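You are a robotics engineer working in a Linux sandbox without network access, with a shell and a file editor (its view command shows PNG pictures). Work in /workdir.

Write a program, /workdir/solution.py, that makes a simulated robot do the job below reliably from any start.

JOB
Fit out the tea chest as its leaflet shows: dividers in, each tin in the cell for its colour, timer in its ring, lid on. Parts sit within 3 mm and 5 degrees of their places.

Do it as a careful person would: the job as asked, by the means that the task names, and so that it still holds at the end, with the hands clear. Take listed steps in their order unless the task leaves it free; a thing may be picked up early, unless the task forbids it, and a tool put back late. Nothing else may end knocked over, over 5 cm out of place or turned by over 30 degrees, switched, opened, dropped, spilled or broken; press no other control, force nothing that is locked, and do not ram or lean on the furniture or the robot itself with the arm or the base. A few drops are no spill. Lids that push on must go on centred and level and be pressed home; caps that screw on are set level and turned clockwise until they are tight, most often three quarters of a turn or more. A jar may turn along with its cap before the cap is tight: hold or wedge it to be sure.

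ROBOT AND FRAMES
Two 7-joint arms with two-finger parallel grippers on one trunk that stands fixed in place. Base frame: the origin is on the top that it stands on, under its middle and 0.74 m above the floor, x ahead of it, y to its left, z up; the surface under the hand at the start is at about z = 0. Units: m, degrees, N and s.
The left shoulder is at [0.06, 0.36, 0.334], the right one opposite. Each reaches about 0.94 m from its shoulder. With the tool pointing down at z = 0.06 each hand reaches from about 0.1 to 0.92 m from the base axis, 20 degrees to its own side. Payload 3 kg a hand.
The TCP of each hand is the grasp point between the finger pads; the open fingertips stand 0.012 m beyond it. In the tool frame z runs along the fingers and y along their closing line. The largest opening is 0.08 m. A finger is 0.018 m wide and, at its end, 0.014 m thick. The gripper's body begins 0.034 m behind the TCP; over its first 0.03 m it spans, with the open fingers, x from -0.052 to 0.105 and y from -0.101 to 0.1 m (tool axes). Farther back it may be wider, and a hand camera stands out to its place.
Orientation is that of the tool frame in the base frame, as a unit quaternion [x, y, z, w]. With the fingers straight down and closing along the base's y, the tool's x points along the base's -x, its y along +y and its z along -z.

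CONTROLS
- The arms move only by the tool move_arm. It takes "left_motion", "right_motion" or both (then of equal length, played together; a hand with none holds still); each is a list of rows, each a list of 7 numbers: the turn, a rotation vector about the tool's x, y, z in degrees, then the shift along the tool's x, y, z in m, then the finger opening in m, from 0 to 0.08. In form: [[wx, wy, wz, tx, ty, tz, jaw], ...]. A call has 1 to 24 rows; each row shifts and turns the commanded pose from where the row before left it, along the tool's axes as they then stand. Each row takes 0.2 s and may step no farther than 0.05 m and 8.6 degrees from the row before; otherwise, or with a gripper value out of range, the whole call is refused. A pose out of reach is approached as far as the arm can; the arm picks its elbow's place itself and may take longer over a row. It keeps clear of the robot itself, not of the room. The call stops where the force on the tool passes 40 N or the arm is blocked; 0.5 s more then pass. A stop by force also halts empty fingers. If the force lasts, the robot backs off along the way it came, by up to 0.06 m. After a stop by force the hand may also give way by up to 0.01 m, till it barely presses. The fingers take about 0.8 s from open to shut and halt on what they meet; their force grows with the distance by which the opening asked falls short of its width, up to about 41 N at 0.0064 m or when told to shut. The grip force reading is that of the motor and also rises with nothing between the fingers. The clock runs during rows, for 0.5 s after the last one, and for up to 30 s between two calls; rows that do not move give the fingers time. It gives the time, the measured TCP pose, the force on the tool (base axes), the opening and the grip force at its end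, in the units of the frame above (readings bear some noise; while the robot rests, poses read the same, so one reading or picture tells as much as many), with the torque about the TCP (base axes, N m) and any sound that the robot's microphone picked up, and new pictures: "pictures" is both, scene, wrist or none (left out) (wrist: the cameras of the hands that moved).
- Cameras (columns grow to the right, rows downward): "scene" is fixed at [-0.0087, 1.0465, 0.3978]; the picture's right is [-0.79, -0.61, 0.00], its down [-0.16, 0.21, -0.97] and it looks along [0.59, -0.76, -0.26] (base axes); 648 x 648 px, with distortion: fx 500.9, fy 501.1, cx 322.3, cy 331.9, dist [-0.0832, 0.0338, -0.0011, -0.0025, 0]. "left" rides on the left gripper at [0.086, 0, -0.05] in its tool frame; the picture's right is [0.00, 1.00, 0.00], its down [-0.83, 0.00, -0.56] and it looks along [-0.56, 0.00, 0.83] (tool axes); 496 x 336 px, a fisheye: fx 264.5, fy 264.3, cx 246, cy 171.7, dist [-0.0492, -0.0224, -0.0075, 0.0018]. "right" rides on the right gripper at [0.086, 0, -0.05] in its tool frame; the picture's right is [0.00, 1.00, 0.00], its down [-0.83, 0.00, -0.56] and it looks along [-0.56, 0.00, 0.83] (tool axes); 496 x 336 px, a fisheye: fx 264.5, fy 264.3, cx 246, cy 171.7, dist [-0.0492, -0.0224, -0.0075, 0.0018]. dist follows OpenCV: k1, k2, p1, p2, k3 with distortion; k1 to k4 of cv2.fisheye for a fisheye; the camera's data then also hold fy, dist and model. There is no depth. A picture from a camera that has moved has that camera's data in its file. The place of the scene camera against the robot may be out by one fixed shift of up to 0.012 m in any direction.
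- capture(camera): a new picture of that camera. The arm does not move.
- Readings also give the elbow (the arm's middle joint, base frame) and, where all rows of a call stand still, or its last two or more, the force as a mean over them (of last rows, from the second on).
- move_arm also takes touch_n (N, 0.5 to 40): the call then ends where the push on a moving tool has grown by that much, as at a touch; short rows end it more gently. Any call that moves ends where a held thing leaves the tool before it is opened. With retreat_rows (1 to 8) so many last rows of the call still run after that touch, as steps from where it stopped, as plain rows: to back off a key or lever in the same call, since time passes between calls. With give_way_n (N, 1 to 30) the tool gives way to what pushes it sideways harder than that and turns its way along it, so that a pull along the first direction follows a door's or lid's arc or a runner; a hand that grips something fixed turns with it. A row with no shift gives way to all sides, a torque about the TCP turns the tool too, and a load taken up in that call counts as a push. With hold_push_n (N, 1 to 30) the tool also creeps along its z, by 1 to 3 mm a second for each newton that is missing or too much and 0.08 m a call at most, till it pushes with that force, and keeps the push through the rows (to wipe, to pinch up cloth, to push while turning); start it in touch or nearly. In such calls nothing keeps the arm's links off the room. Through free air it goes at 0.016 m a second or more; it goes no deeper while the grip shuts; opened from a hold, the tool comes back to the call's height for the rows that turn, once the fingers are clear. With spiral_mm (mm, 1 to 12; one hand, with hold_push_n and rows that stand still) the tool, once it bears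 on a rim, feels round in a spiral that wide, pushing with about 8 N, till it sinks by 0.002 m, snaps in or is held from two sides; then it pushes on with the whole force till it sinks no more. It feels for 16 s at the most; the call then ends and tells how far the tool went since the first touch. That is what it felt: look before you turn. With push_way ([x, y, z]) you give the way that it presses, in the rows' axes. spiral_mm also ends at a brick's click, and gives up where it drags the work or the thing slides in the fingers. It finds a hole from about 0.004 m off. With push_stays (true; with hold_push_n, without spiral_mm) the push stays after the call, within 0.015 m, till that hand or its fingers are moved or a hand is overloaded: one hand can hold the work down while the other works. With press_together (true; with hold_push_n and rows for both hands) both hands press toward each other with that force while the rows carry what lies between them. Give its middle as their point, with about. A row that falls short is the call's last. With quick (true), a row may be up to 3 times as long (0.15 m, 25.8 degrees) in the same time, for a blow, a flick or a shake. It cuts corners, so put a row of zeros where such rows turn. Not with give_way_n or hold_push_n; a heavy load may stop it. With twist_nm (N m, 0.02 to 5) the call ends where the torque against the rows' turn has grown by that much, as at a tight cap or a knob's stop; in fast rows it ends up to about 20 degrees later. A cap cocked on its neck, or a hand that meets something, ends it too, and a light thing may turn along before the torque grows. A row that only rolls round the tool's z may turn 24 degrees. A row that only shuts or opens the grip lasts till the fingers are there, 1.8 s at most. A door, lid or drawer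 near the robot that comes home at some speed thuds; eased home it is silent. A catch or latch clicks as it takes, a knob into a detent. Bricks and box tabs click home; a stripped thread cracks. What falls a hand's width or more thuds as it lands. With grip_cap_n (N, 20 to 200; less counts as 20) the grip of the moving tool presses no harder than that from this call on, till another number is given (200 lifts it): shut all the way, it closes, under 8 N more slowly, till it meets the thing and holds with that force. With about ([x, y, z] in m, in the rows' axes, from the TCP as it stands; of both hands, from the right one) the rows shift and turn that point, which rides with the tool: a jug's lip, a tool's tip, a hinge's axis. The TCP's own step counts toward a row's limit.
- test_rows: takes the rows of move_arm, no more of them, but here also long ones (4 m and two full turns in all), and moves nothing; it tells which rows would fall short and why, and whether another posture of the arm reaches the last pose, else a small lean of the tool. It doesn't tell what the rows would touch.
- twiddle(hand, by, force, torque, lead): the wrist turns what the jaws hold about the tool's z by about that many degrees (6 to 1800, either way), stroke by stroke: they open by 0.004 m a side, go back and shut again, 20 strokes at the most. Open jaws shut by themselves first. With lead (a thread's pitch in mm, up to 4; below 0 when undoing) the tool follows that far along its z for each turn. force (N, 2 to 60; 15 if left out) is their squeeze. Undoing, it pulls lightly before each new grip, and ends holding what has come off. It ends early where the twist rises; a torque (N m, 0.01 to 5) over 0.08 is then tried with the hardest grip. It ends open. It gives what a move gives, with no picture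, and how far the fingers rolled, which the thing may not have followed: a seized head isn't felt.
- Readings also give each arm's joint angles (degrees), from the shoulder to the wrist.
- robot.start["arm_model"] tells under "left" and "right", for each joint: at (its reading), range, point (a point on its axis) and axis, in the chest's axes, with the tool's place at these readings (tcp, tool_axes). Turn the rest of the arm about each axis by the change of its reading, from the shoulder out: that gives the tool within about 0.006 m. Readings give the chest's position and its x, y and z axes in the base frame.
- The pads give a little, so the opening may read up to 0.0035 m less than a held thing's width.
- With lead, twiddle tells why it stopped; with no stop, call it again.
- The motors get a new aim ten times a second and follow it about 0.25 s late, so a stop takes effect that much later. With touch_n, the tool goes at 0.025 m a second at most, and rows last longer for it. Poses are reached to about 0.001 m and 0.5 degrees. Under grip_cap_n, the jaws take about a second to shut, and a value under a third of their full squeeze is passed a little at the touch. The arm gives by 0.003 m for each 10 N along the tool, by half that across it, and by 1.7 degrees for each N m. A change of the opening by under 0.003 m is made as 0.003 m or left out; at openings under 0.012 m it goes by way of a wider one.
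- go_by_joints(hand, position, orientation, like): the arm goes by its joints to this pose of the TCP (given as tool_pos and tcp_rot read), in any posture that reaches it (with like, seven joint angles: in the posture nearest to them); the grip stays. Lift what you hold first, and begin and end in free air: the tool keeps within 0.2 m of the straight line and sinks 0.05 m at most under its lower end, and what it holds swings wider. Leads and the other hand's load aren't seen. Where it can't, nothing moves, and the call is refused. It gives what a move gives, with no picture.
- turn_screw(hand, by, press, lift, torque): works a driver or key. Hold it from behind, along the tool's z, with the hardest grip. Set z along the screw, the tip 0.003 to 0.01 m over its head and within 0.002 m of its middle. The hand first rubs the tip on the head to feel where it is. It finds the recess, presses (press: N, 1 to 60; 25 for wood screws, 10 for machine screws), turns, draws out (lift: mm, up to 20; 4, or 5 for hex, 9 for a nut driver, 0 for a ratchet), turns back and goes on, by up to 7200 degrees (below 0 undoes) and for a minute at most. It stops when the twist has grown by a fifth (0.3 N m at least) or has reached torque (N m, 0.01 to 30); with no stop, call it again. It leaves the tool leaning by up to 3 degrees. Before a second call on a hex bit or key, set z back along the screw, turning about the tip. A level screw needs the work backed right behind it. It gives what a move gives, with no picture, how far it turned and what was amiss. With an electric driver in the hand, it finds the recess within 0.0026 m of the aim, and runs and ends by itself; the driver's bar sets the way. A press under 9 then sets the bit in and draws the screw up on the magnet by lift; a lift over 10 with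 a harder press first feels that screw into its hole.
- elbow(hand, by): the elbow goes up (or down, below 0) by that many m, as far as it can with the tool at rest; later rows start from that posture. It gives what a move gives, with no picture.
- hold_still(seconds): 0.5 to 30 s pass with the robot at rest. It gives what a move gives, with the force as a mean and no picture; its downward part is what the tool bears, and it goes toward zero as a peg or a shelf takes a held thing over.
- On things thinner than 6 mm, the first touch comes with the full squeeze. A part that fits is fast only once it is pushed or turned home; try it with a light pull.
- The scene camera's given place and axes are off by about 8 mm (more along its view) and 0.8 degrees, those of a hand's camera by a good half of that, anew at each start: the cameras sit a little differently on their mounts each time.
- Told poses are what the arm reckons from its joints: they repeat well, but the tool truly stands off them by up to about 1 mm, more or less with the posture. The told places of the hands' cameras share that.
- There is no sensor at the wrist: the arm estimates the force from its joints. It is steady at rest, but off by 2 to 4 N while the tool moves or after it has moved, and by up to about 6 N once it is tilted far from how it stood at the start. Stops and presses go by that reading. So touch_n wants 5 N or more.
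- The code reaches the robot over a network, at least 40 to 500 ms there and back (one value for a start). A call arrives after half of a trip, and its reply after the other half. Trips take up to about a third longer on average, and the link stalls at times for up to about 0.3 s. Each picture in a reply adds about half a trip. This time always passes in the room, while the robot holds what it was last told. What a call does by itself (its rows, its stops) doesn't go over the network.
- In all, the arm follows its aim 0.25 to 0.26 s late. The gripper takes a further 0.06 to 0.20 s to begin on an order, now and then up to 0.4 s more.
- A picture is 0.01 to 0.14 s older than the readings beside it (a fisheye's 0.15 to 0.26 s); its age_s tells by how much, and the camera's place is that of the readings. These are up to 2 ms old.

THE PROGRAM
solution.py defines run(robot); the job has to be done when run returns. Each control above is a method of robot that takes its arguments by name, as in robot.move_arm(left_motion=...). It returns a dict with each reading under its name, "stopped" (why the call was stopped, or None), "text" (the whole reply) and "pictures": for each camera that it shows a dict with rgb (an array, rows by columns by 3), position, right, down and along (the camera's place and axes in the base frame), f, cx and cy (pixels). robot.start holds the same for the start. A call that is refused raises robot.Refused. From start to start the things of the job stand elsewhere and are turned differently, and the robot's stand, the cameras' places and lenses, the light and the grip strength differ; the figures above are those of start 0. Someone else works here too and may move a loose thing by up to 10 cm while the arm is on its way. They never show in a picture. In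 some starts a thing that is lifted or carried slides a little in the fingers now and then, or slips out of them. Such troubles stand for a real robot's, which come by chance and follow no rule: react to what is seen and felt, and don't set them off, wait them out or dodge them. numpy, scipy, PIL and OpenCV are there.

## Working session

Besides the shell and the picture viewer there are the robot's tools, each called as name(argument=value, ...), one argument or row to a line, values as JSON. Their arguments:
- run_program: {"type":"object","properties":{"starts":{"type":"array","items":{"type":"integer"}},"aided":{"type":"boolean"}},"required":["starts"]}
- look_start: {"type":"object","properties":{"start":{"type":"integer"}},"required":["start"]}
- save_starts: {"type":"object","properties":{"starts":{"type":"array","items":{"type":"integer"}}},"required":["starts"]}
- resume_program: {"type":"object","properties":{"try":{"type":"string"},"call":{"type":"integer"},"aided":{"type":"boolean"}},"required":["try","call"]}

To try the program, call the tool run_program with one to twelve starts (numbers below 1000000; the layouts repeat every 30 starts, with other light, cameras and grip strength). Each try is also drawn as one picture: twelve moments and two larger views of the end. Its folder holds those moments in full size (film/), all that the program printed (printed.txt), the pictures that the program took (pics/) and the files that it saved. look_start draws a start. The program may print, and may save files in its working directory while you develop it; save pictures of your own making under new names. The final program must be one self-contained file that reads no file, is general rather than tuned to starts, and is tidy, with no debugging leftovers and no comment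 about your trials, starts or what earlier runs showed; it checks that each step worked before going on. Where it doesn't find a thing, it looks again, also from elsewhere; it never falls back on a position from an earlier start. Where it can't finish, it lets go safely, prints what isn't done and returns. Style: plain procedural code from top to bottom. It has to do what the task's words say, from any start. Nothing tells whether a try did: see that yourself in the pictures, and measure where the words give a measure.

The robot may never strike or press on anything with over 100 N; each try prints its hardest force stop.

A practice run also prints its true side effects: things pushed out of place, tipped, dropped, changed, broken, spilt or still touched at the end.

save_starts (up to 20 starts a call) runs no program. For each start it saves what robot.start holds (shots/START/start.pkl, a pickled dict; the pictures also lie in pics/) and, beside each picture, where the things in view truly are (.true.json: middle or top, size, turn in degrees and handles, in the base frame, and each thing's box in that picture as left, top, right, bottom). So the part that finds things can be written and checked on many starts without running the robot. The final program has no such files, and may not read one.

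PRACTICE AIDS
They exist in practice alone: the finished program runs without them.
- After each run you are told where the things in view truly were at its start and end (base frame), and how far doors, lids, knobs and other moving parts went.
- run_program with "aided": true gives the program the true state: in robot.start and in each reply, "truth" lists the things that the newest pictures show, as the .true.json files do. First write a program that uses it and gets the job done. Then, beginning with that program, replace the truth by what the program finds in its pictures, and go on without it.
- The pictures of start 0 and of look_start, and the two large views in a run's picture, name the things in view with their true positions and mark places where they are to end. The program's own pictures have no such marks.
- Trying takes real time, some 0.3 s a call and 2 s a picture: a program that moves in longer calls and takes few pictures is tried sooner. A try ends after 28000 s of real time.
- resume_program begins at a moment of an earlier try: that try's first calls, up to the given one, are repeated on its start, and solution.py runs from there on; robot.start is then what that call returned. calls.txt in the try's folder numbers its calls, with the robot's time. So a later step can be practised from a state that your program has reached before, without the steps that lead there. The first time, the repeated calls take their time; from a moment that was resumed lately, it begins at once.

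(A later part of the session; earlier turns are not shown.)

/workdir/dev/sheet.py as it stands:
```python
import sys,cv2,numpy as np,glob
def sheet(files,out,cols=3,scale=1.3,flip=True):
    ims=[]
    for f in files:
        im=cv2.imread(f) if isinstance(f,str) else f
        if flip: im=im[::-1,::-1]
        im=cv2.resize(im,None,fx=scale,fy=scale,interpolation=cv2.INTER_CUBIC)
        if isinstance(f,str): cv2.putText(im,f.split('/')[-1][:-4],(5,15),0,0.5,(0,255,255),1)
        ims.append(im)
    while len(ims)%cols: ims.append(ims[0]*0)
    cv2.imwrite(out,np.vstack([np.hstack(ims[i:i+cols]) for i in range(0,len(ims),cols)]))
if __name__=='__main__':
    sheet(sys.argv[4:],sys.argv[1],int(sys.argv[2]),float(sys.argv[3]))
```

View /workdir/v/a.png

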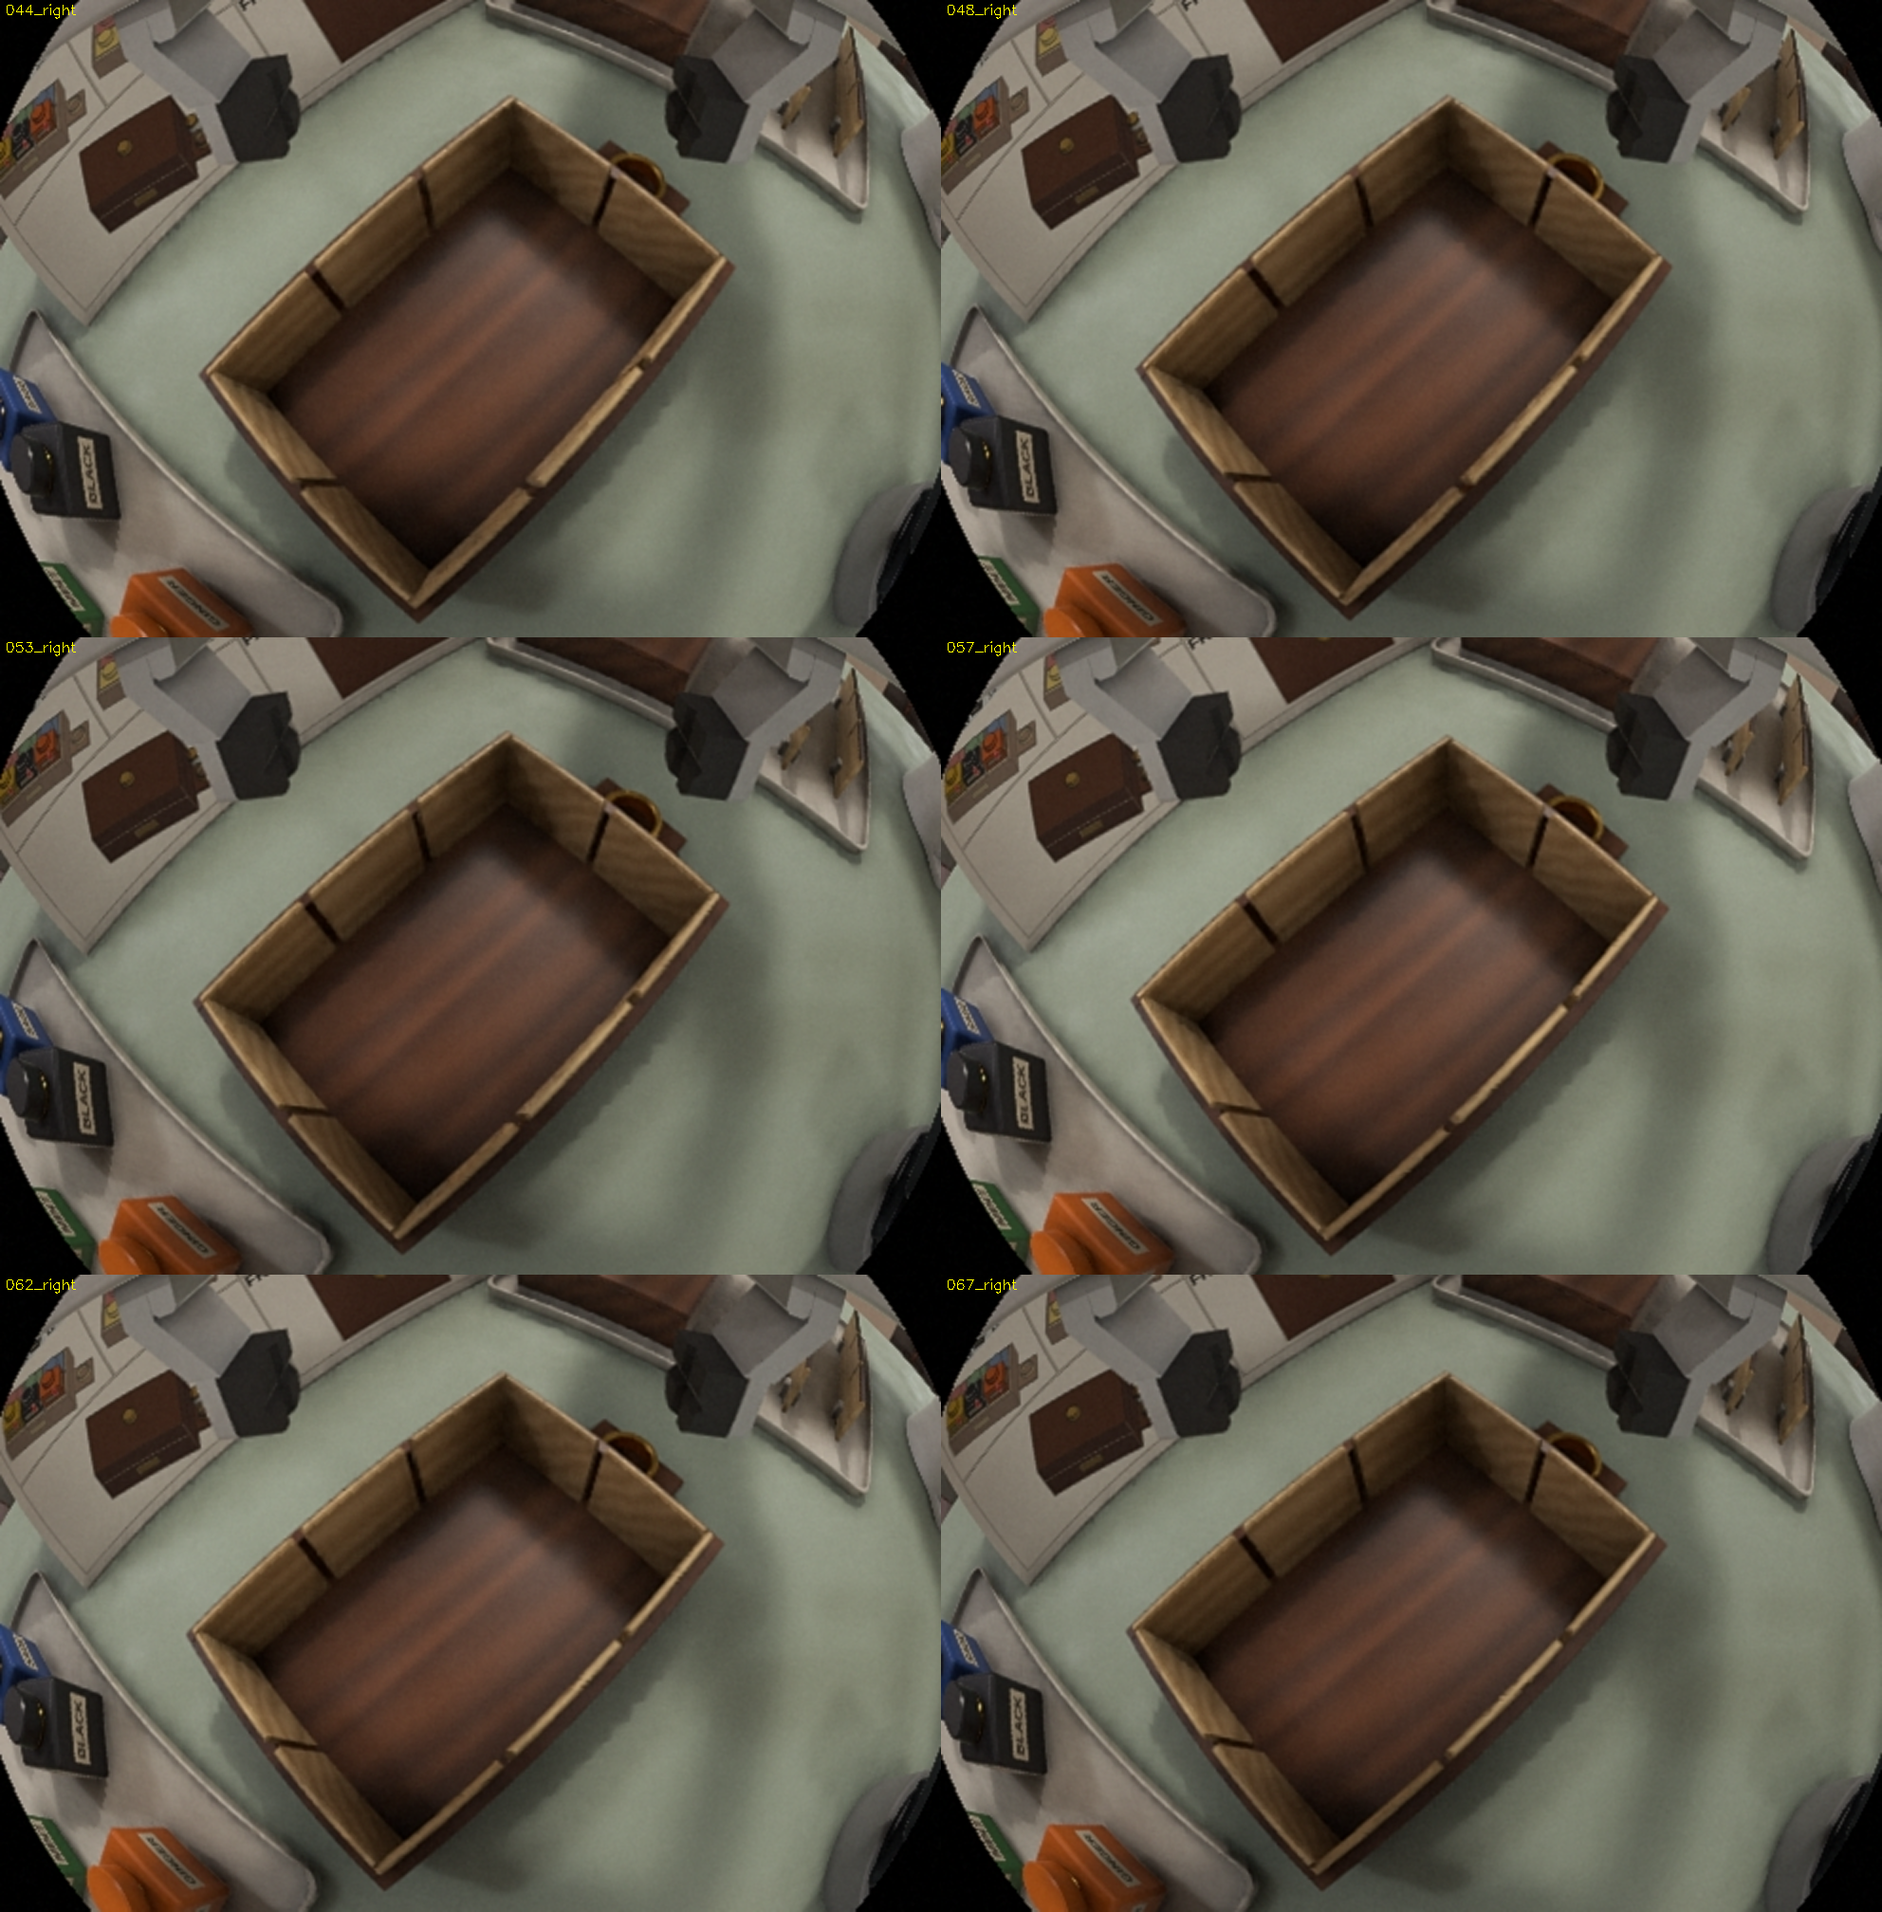

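```bash
cd /workdir && sed -n '17,30p' runs/*_start6/printed.txt | cut -c1-170
```

```text
right err mm [0. 0. 0.] deg [0. 0. 0.] t 28.6 [51.4, 23.1, 17.1, 108.9, -17.0, 78.5, -13.0] [0.6, 3.8, -1.1]
right err mm [ 0.1 -0.8  0.7] deg [-0.39 -0.06 -0.42] t 30.5 [42.7, 2.8, 17.8, 138.9, -4.4, 43.1, -26.5] [-1.1, 2.3, 1.1]
right err mm [-0.6 -0.2 -0.2] deg [0.31 0.02 0.26] t 31.8 [42.9, 3.6, 17.8, 139.3, -5.7, 41.6, -24.7] [0.4, 1.0, -1.7]
right err mm [0.1 0.  0. ] deg [0. 0. 0.] t 33.3 [42.9, 3.6, 17.8, 139.3, -5.7, 41.6, -24.7] [0.4, 1.0, -1.6]
right err mm [ 0.3 -0.  -0.4] deg [ 0.08 -0.1  -0.03] t 35.6 [44.6, 7.6, 20.7, 134.1, -23.2, 46.4, -52.5] [-1.3, 1.9, -1.9]
right err mm [0.5 0.3 0.5] deg [ 0.07 -0.11  0.07] t 36.9 [44.7, 8.5, 20.5, 134.2, -24.0, 45.7, -51.7] [0.6, 2.8, 0.8]
right err mm [0. 0. 0.] deg [0. 0. 0.] t 38.5 [44.7, 8.5, 20.5, 134.2, -24.0, 45.7, -51.7] [0.6, 2.8, 0.7]
right err mm [-0.   0.4 -0.1] deg [ 0.12 -0.35 -0.01] t 44.4 [-30.5, 71.3, 87.8, 136.4, -71.0, 62.1, -208.7] [-2.5, 0.5, -0.5]
right err mm [-0.2  0.4  0.3] deg [0.25 0.22 0.01] t 45.7 [-30.7, 71.6, 87.7, 136.5, -70.9, 61.8, -208.9] [-1.2, -1.2, -1.9]
right err mm [0. 0. 0.] deg [-0.01  0.01  0.05] t 47.3 [-30.7, 71.6, 87.7, 136.5, -70.9, 61.8, -208.9] [-1.2, -1.1, -2.0]
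right err mm [ 1.700e+00  1.073e+02 -1.000e-01] deg [3.0000e-02 1.2630e+01 1.3683e+02] t 48.6 [-30.5, 98.4, 94.1, 136.3, -86.9, 85.6, -208.5] [-2.6, 0.8, 1.9]
right err mm [  1.7 107.3  52.9] deg [1.3000e-01 1.2730e+01 1.3683e+02] t 49.5 [-30.5, 98.4, 94.1, 136.3, -86.9, 85.6, -208.6] [-2.1, 0.7, 2.0]
right err mm [-0.9  0.4 -0.1] deg [0. 0. 0.] t 51.1 [-30.5, 98.3, 94.1, 136.4, -86.9, 85.5, -208.5] [-1.4, 0.0, 0.1]
right err mm [-0.2 62.1 -0.3] deg [-51.91  -8.88 125.57] t 52.0 [-30.5, 98.3, 94.0, 136.4, -86.8, 85.5, -208.9] [-0.3, 0.6, -0.6]
```

View /workdir/v/c.png

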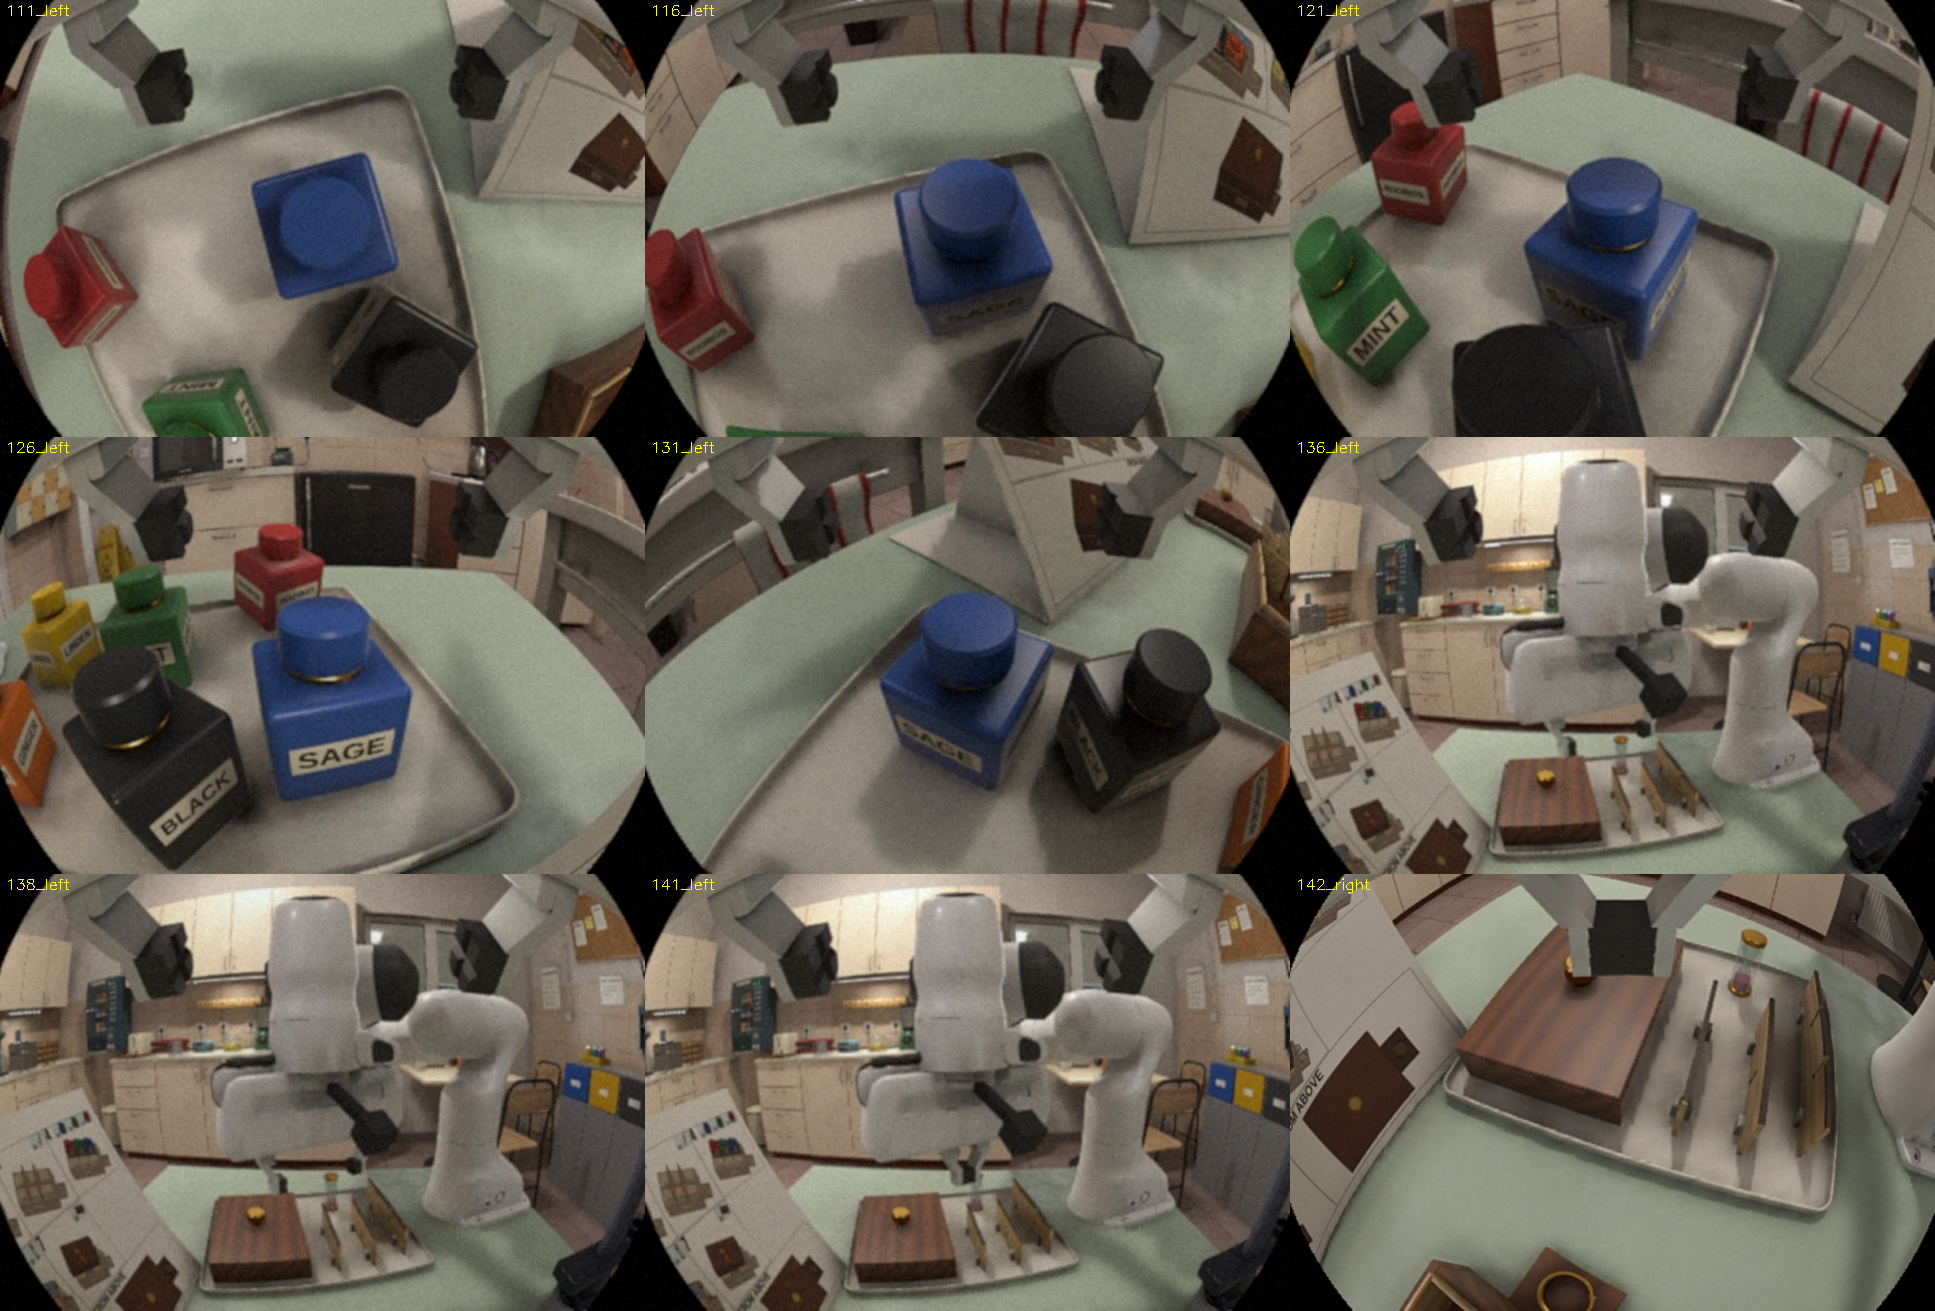

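```bash
cd /workdir && cat > dev/motion.py <<'EOF'
import numpy as np, cv2, pickle
from scipy.spatial.transform import Rotation as Rot

DOWN = np.diag([-1.0, 1.0, -1.0])
def tool_rot(yaw, pitch=0.0, roll=0.0):
    return Rot.from_euler('z', yaw, degrees=True).as_matrix() @ DOWN @ Rot.from_euler('YX', [pitch, roll], degrees=True).as_matrix()
def angles(hand, R):
    yaw, p, r = Rot.from_matrix(R @ DOWN).as_euler('ZYX', degrees=True)
    mid = 90 if hand == 'right' else -90
    return np.array([(yaw-mid+180) % 360 + mid - 180, p, -r])
S = {}
def pose(hand):
    r = S['last']
    return np.array(r[hand+'_tool_pos']), Rot.from_quat(r[hand+'_tcp_rot']).as_matrix()
def rows_between(hand, p0, R0, p1, R1, jaw, step=0.045, turn=7.5):
    a0, a1 = angles(hand, R0), angles(hand, R1)
    n = int(max(1, np.ceil(np.linalg.norm(p1-p0)/step), np.ceil(np.linalg.norm(a1-a0)/turn)))
    rows = []
    R = R0
    for i in range(1, n+1):
        Rn = tool_rot(*(a0+(a1-a0)*i/n))
        rows.append([*np.degrees(Rot.from_matrix(R.T@Rn).as_rotvec()), *(R.T @ (p1-p0)/n), jaw])
        R = Rn
    return [[float(x) for x in r] for r in rows]
def go(robot, hand, p, R, jaw=0.08, still=2, **kw):
    p0, R0 = pose(hand)
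    rows = rows_between(hand, p0, R0, np.array(p, float), R, jaw, **{k: kw.pop(k) for k in ('step','turn') if k in kw})
    rows += [[0,0,0,0,0,0,jaw]]*still
    for i in range(0, len(rows), 24):
        S['last'] = robot.move_arm(**{hand+'_motion': rows[i:i+24]}, **kw)
        if S['last']['stopped']: print('stopped', S['last']['stopped']); break
    q, Q = pose(hand)
    if np.linalg.norm(q-p) > 0.003 or S.get('verbose'):
        print(hand, 'err mm', np.round((q-p)*1000,1), 'deg', np.round(np.degrees(Rot.from_matrix(R.T@Q).as_rotvec()),2), 't', S['last']['time'], S['last'][hand+'_joint angles'], S['last'][hand+'_contact_force'], S['last'][hand+'_gripper_width'])
    return S['last']
LOG = []
def snap(robot, hand, tag):
    r = robot.capture(camera=hand)
    S['last'] = {**S['last'], **r}
    LOG.append((tag, hand, S['last']))
    return r
def cam_at(target, dist, yaw, pitch):
    R = tool_rot(yaw, pitch)
    along = R @ np.array([-0.56, 0, 0.83]); along /= np.linalg.norm(along)
    return np.array(target) - dist*along - R @ np.array([0.086, 0, -0.05]), R
def views(robot, hand, tag, vs, zsafe=0.13):
    for tgt, yaw, pitch, d in vs:
        p, R = cam_at(tgt, d, yaw, pitch)
        p0, R0 = pose(hand)
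        z = max(p0[2], p[2], zsafe)
        if z > p0[2]+0.003: go(robot, hand, [p0[0], p0[1], z], R0, still=0)
        if z > p[2]+0.003: go(robot, hand, [p[0], p[1], z], R, still=0)
        go(robot, hand, p, R)
        snap(robot, hand, tag)
EOF
python3 -c "
exec(open('dev/motion.py').read())
print(angles('right',tool_rot(200,25,-7)),angles('left',tool_rot(-200,-25,7)))"
cat dev/motion.py > solution.py; cat >> solution.py <<'EOF'
def run(robot):
    S['last'] = robot.start
    T = {}
    for t in robot.start['truth']: T.setdefault(t['name'], []).append(t)
    c = np.array(T['tea chest'][0]['centre'])
    p, R = pose('right')
    go(robot, 'right', [p[0], p[1], 0.35], R)
    go(robot, 'right', [0.38, -0.1, 0.32], tool_rot(0))
    p, R = pose('left')
    go(robot, 'left', [p[0], p[1], 0.34], R)
    go(robot, 'left', [0.40, 0.42, 0.30], tool_rot(0))
    cx, cy = c[0], c[1]
    m = [cx, cy+0.02, 0.05]
    views(robot, 'right', 'chest', [(m,0,30,0.2),(m,0,5,0.19),(m,45,15,0.2),(m,90,30,0.22),(m,90,5,0.21),(m,135,15,0.2),(m,180,15,0.2),(m,-45,15,0.2),
       ([cx,cy-0.085,0.05],90,-15,0.14),([cx,cy-0.09,0.05],90,30,0.125),([cx,cy-0.07,0.05],50,-15,0.15),([cx-0.05,cy-0.01,0.055],0,-10,0.12),([cx-0.03,cy-0.01,0.06],0,30,0.105),([cx+0.05,cy,0.06],0,0,0.115)])
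    tm = np.array(T['sand timer'][0]['centre']); ld = np.array(T['tea chest lid'][0]['centre'])
    go(robot, 'right', [0.36, -0.15, 0.2], tool_rot(0))
    views(robot, 'right', 'parts', [([ld[0],ld[1],0.04],12,25,0.22),([ld[0],ld[1],0.04],12,0,0.18),([ld[0],ld[1],0.05],100,-10,0.17),([ld[0],ld[1],0.05],170,-10,0.15),
        ([tm[0],tm[1],0.05],150,25,0.15),([tm[0],tm[1],0.05],140,0,0.14),([0.29,-0.25,0.04],190,0,0.2),([0.29,-0.25,0.04],130,20,0.2)])
    # lift a short divider and show it to the other hand
    sd = max(T['short divider'], key=lambda t: t['centre'][0]); g = np.array([*sd['centre'][:2], 0.050]); Rg = tool_rot(sd['yaw']+90, 15)
    S['verbose'] = True
    go(robot, 'right', [0.33, -0.2, 0.17], Rg, 0.02)
    go(robot, 'right', g+[0,0,0.05], Rg, 0.02)
    snap(robot, 'right', 'pre')
    go(robot, 'right', g, Rg, 0.02, touch_n=8)
    r = go(robot, 'right', g, Rg, 0.0, still=4); print(r['text'])
    snap(robot, 'right', 'grip')
    go(robot, 'right', g+[0,0,0.08], Rg, 0.0, step=0.015)
    snap(robot, 'right', 'held')
    h = np.array([0.33, -0.05, 0.2])
    go(robot, 'right', h, tool_rot(0, 0), 0.0)
    go(robot, 'left', *cam_at(h+[0,0,-0.02], 0.2, -90, -40)); snap(robot, 'left', 'sd')
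    go(robot, 'right', h, tool_rot(90, 0), 0.0); snap(robot, 'left', 'sd')
    go(robot, 'right', h, tool_rot(0, 0), 0.0)
    go(robot, 'left', *cam_at(h+[0,0,-0.03], 0.16, -90, -50)); snap(robot, 'left', 'sd')
    pickle.dump(LOG, open('log.pkl', 'wb'))
EOF
```

```text
[200.  25.  -7.] [-200.  -25.    7.]
```

run_program(
  starts=[6],
  aided=true,
)

```text
start 6: the program ran to its end; ended at 125 s after 90 calls; force stops 1, the hardest at 50 N; side effects: teas cross is still touched; picture: runs/007_start6/film.png
truly, at the start (base frame, m): tea chest middle [0.295, 0.05, 0.031], turned -90.0 degrees; long divider middle [0.216, -0.304, 0.029], turned -79.0 degrees; short divider middle [0.257, -0.253, 0.029], turned 11.0 degrees; short divider middle [0.306, -0.243, 0.029], turned 11.0 degrees; red tea tin middle [0.434, 0.49, 0.045], turned -137.0 degrees; green tea tin middle [0.356, 0.407, 0.041], turned -75.0 degrees; blue tea tin middle [0.472, 0.339, 0.041], turned -75.0 degrees; yellow tea tin middle [0.259, 0.406, 0.041], turned 84.0 degrees; black tea tin middle [0.406, 0.301, 0.041], turned 57.0 degrees; orange tea tin middle [0.291, 0.29, 0.041], turned -75.0 degrees; sand timer middle [0.303, -0.366, 0.039], turned -79.0 degrees; tea chest lid middle [0.416, -0.253, 0.034], turned -79.0 degrees; tea chest leaflet middle [0.584, 0.034, 0.133], turned -90.0 degrees; parts tray middle [0.369, 0.375, 0.007], turned -75.0 degrees; filter jug lid middle [0.93, 0.04, 0.393], turned 40.0 degrees; filter hopper middle [0.93, 0.04, 0.313], turned 40.0 degrees
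truly, at the end (base frame, m): tea chest middle [0.295, 0.05, 0.031], turned -90.0 degrees; long divider middle [0.216, -0.304, 0.029], turned -79.0 degrees; short divider middle [0.257, -0.252, 0.029], turned 11.0 degrees; short divider middle [0.333, -0.054, 0.175], turned -88.0 degrees; red tea tin middle [0.434, 0.49, 0.045], turned -137.0 degrees; green tea tin middle [0.356, 0.407, 0.041], turned -75.0 degrees; blue tea tin middle [0.472, 0.339, 0.041], turned -75.0 degrees; yellow tea tin middle [0.259, 0.406, 0.041], turned 84.0 degrees; black tea tin middle [0.406, 0.301, 0.041], turned 57.0 degrees; orange tea tin middle [0.291, 0.29, 0.041], turned -75.0 degrees; sand timer middle [0.303, -0.366, 0.039], turned -79.0 degrees; tea chest lid middle [0.416, -0.253, 0.034], turned -79.0 degrees; tea chest leaflet middle [0.584, 0.034, 0.133], turned -90.0 degrees; parts tray middle [0.342, -0.278, 0.01], turned -79.0 degrees; parts tray middle [0.369, 0.375, 0.007], turned -75.0 degrees
 -4.3 -0.9] deg [  9.37 -14.12 -42.08] t 97.5 [-29.2, -98.7, 86.4, 173.8, 88.9, 94.1, -195.7] [0.3, 2.0, -0.4] 0.08
right err mm [-3.4 -5.8 -2.2] deg [ 2.37 -1.37 -9.88] t 100.3 [-30.1, -80.7, 83.8, 163.6, 69.9, 75.4, -122.6] [-0.9, 0.2, -2.0] 0.0198
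right err mm [ 0.5 -0.8 -0.2] deg [0.09 0.11 0.05] t 101.8 [-30.2, -78.9, 98.7, 168.1, 82.3, 70.3, -115.2] [-0.8, 0.9, -0.7] 0.0198
right err mm [0.1 0.5 0.6] deg [0.09 0.11 0.05] t 105.2 [-33.0, -82.0, 110.3, 165.4, 93.9, 70.0, -116.0] [-0.8, 0.2, -1.9] 0.0198
right err mm [ 0.1  0.5 -0.6] deg [0.09 0.11 0.05] t 106.8 [-33.1, -81.9, 110.5, 165.3, 94.1, 69.9, -116.0] [-0.7, 0.5, -1.1] 0.0035
time: 106.8
left_tool_pos: [0.3996, 0.4201, 0.2998]
left_tcp_rot: [0.0, 1.0, 0.0, 0.0]
left_contact_force: [-1.5, 1.7, -1.5]
left_mean force: [-1.54, 1.68, -1.59]
left_torque: [0.01, -0.24, 0.29]
left_gripper_width: 0.08
left_gripper_force: 0.1
left_joint angles: [-9.5, -34.7, -0.5, 156.8, -0.4, 57.9, -9.8]
left_elbow: [-0.0512, 0.342, 0.641]
right_tool_pos: [0.3061, -0.2425, 0.0494]
right_tcp_rot: [0.765, -0.631, 0.102, 0.083]
right_contact_force: [-0.7, 0.5, -1.1]
right_mean force: [-0.66, 0.43, -1.12]
right_torque: [-0.08, -0.01, -0.09]
right_gripper_width: 0.0035
right_gripper_force: 31.1
right_joint angles: [-33.1, -81.9, 110.5, 165.3, 94.1, 69.9, -116.0]
right_elbow: [-0.1631, -0.1219, 0.3502]
right joints allow a turn about the tool's z of: [20.0, -90.0]
chest position: [-0.0001, 0.0, 0.3338]
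chest axes: [[1.0, 0.0, 0.0], [0.0, 1.0, 0.0], [0.0, 0.0, 1.0]]
right err mm [ 0.3 -0.9  0. ] deg [-0.2  -0.24  0.01] t 109.4 [-28.6, -83.6, 92.0, 168.6, 77.2, 76.9, -115.8] [-2.4, 3.1, -0.7] 0.0035
right err mm [-0.4 -0.2  1. ] deg [ 0.   -0.11 -0.46] t 114.0 [-31.4, -61.7, 80.0, 147.0, 65.9, 71.6, 2.6] [-0.2, 0.7, -1.0] 0.0035
left err mm [1.2 2.7 2.6] deg [ 0.08 -1.25  0.23] t 119.0 [2.5, -30.4, 41.0, 160.1, 84.3, 47.3, -110.7] [1.8, 13.1, 3.2] 0.08
stopped stopped in row 6 (right hand): the force on the tool passed its limit at 50 N (the readings are from after the stop) (hand on the other arm); the commanded pose is now the measured one
right err mm [8.7 1.  0.4] deg [-0.85  0.68 61.98] t 121.2 [-32.1, -51.2, 80.3, 146.1, 59.1, 64.5, -22.1] [0.0, 1.1, -1.6] 0.0035
right err mm [-1.6 -3.  -3.1] deg [-0.34 -0.57 -1.72] t 123.4 [-29.9, -57.8, 80.0, 148.4, 64.4, 67.2, 2.2] [-5.9, -6.3, -7.4] 0.0035
left err mm [-6.6 24.1 33. ] deg [ 1.26  6.23 -0.95] t 124.3 [3.8, -29.8, 40.4, 160.4, 87.5, 48.4, -112.0] [4.5, 15.9, 10.3] 0.08
```

```bash
cd /workdir && D=$(ls -d runs/*_start6 | tail -1); echo $D; grep -v '^left_\|^chest' $D/printed.txt | cut -c1-170 | head -24; F=$(ls $D/pics/*.png | grep -v 000_); echo $F | wc -w; python3 dev/sheet.py v/a.png 2 1.9 $(echo "$F" | sed -n '9,14p'); python3 dev/sheet.py v/b.png 3 1.3 $(echo "$F" | sed -n '15,22p');  python3 dev/sheet.py v/c.png 3 1.3 $(echo "$F" | sed -n '23,30p')
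```

```text
runs/007_start6
right err mm [67.4 41.2 -0.6] deg [  2.54 -15.16  -8.12] t 89.3 [-42.2, -72.0, 89.3, 173.7, 90.0, 62.8, -195.0] [0.8, 2.9, -0.4] 0.08
right err mm [67.5 41.1 12.8] deg [  2.62 -15.3   -8.11] t 90.2 [-42.3, -71.9, 89.3, 173.7, 89.9, 62.7, -195.2] [1.1, 3.7, -0.5] 0.08
right err mm [42.4 49.8 -1.1] deg [  1.16   9.26 -17.27] t 91.4 [-42.5, -73.7, 89.6, 173.8, 89.9, 64.8, -194.1] [-2.1, 1.4, -1.3] 0.08
right err mm [41.8 46.3 11.7] deg [  1.22   8.74 -16.24] t 92.3 [-43.4, -74.6, 89.8, 173.9, 90.3, 66.2, -194.1] [0.2, 2.7, 0.8] 0.08
right err mm [ -0.1   0.2 -23.6] deg [0. 0. 0.] t 93.4 [-43.0, -77.4, 89.4, 174.0, 90.1, 69.0, -193.8] [-1.1, 2.4, -0.8] 0.08
right err mm [26.7 -4.3 -0.9] deg [  9.37 -14.12 -42.08] t 97.5 [-29.2, -98.7, 86.4, 173.8, 88.9, 94.1, -195.7] [0.3, 2.0, -0.4] 0.08
right err mm [-3.4 -5.8 -2.2] deg [ 2.37 -1.37 -9.88] t 100.3 [-30.1, -80.7, 83.8, 163.6, 69.9, 75.4, -122.6] [-0.9, 0.2, -2.0] 0.0198
right err mm [ 0.5 -0.8 -0.2] deg [0.09 0.11 0.05] t 101.8 [-30.2, -78.9, 98.7, 168.1, 82.3, 70.3, -115.2] [-0.8, 0.9, -0.7] 0.0198
right err mm [0.1 0.5 0.6] deg [0.09 0.11 0.05] t 105.2 [-33.0, -82.0, 110.3, 165.4, 93.9, 70.0, -116.0] [-0.8, 0.2, -1.9] 0.0198
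right err mm [ 0.1  0.5 -0.6] deg [0.09 0.11 0.05] t 106.8 [-33.1, -81.9, 110.5, 165.3, 94.1, 69.9, -116.0] [-0.7, 0.5, -1.1] 0.0035
time: 106.8
right_tool_pos: [0.3061, -0.2425, 0.0494]
right_tcp_rot: [0.765, -0.631, 0.102, 0.083]
right_contact_force: [-0.7, 0.5, -1.1]
right_mean force: [-0.66, 0.43, -1.12]
right_torque: [-0.08, -0.01, -0.09]
right_gripper_width: 0.0035
right_gripper_force: 31.1
right_joint angles: [-33.1, -81.9, 110.5, 165.3, 94.1, 69.9, -116.0]
right_elbow: [-0.1631, -0.1219, 0.3502]
right joints allow a turn about the tool's z of: [20.0, -90.0]
right err mm [ 0.3 -0.9  0. ] deg [-0.2  -0.24  0.01] t 109.4 [-28.6, -83.6, 92.0, 168.6, 77.2, 76.9, -115.8] [-2.4, 3.1, -0.7] 0.0035
right err mm [-0.4 -0.2  1. ] deg [ 0.   -0.11 -0.46] t 114.0 [-31.4, -61.7, 80.0, 147.0, 65.9, 71.6, 2.6] [-0.2, 0.7, -1.0] 0.0035
left err mm [1.2 2.7 2.6] deg [ 0.08 -1.25  0.23] t 119.0 [2.5, -30.4, 41.0, 160.1, 84.3, 47.3, -110.7] [1.8, 13.1, 3.2] 0.08
28
```

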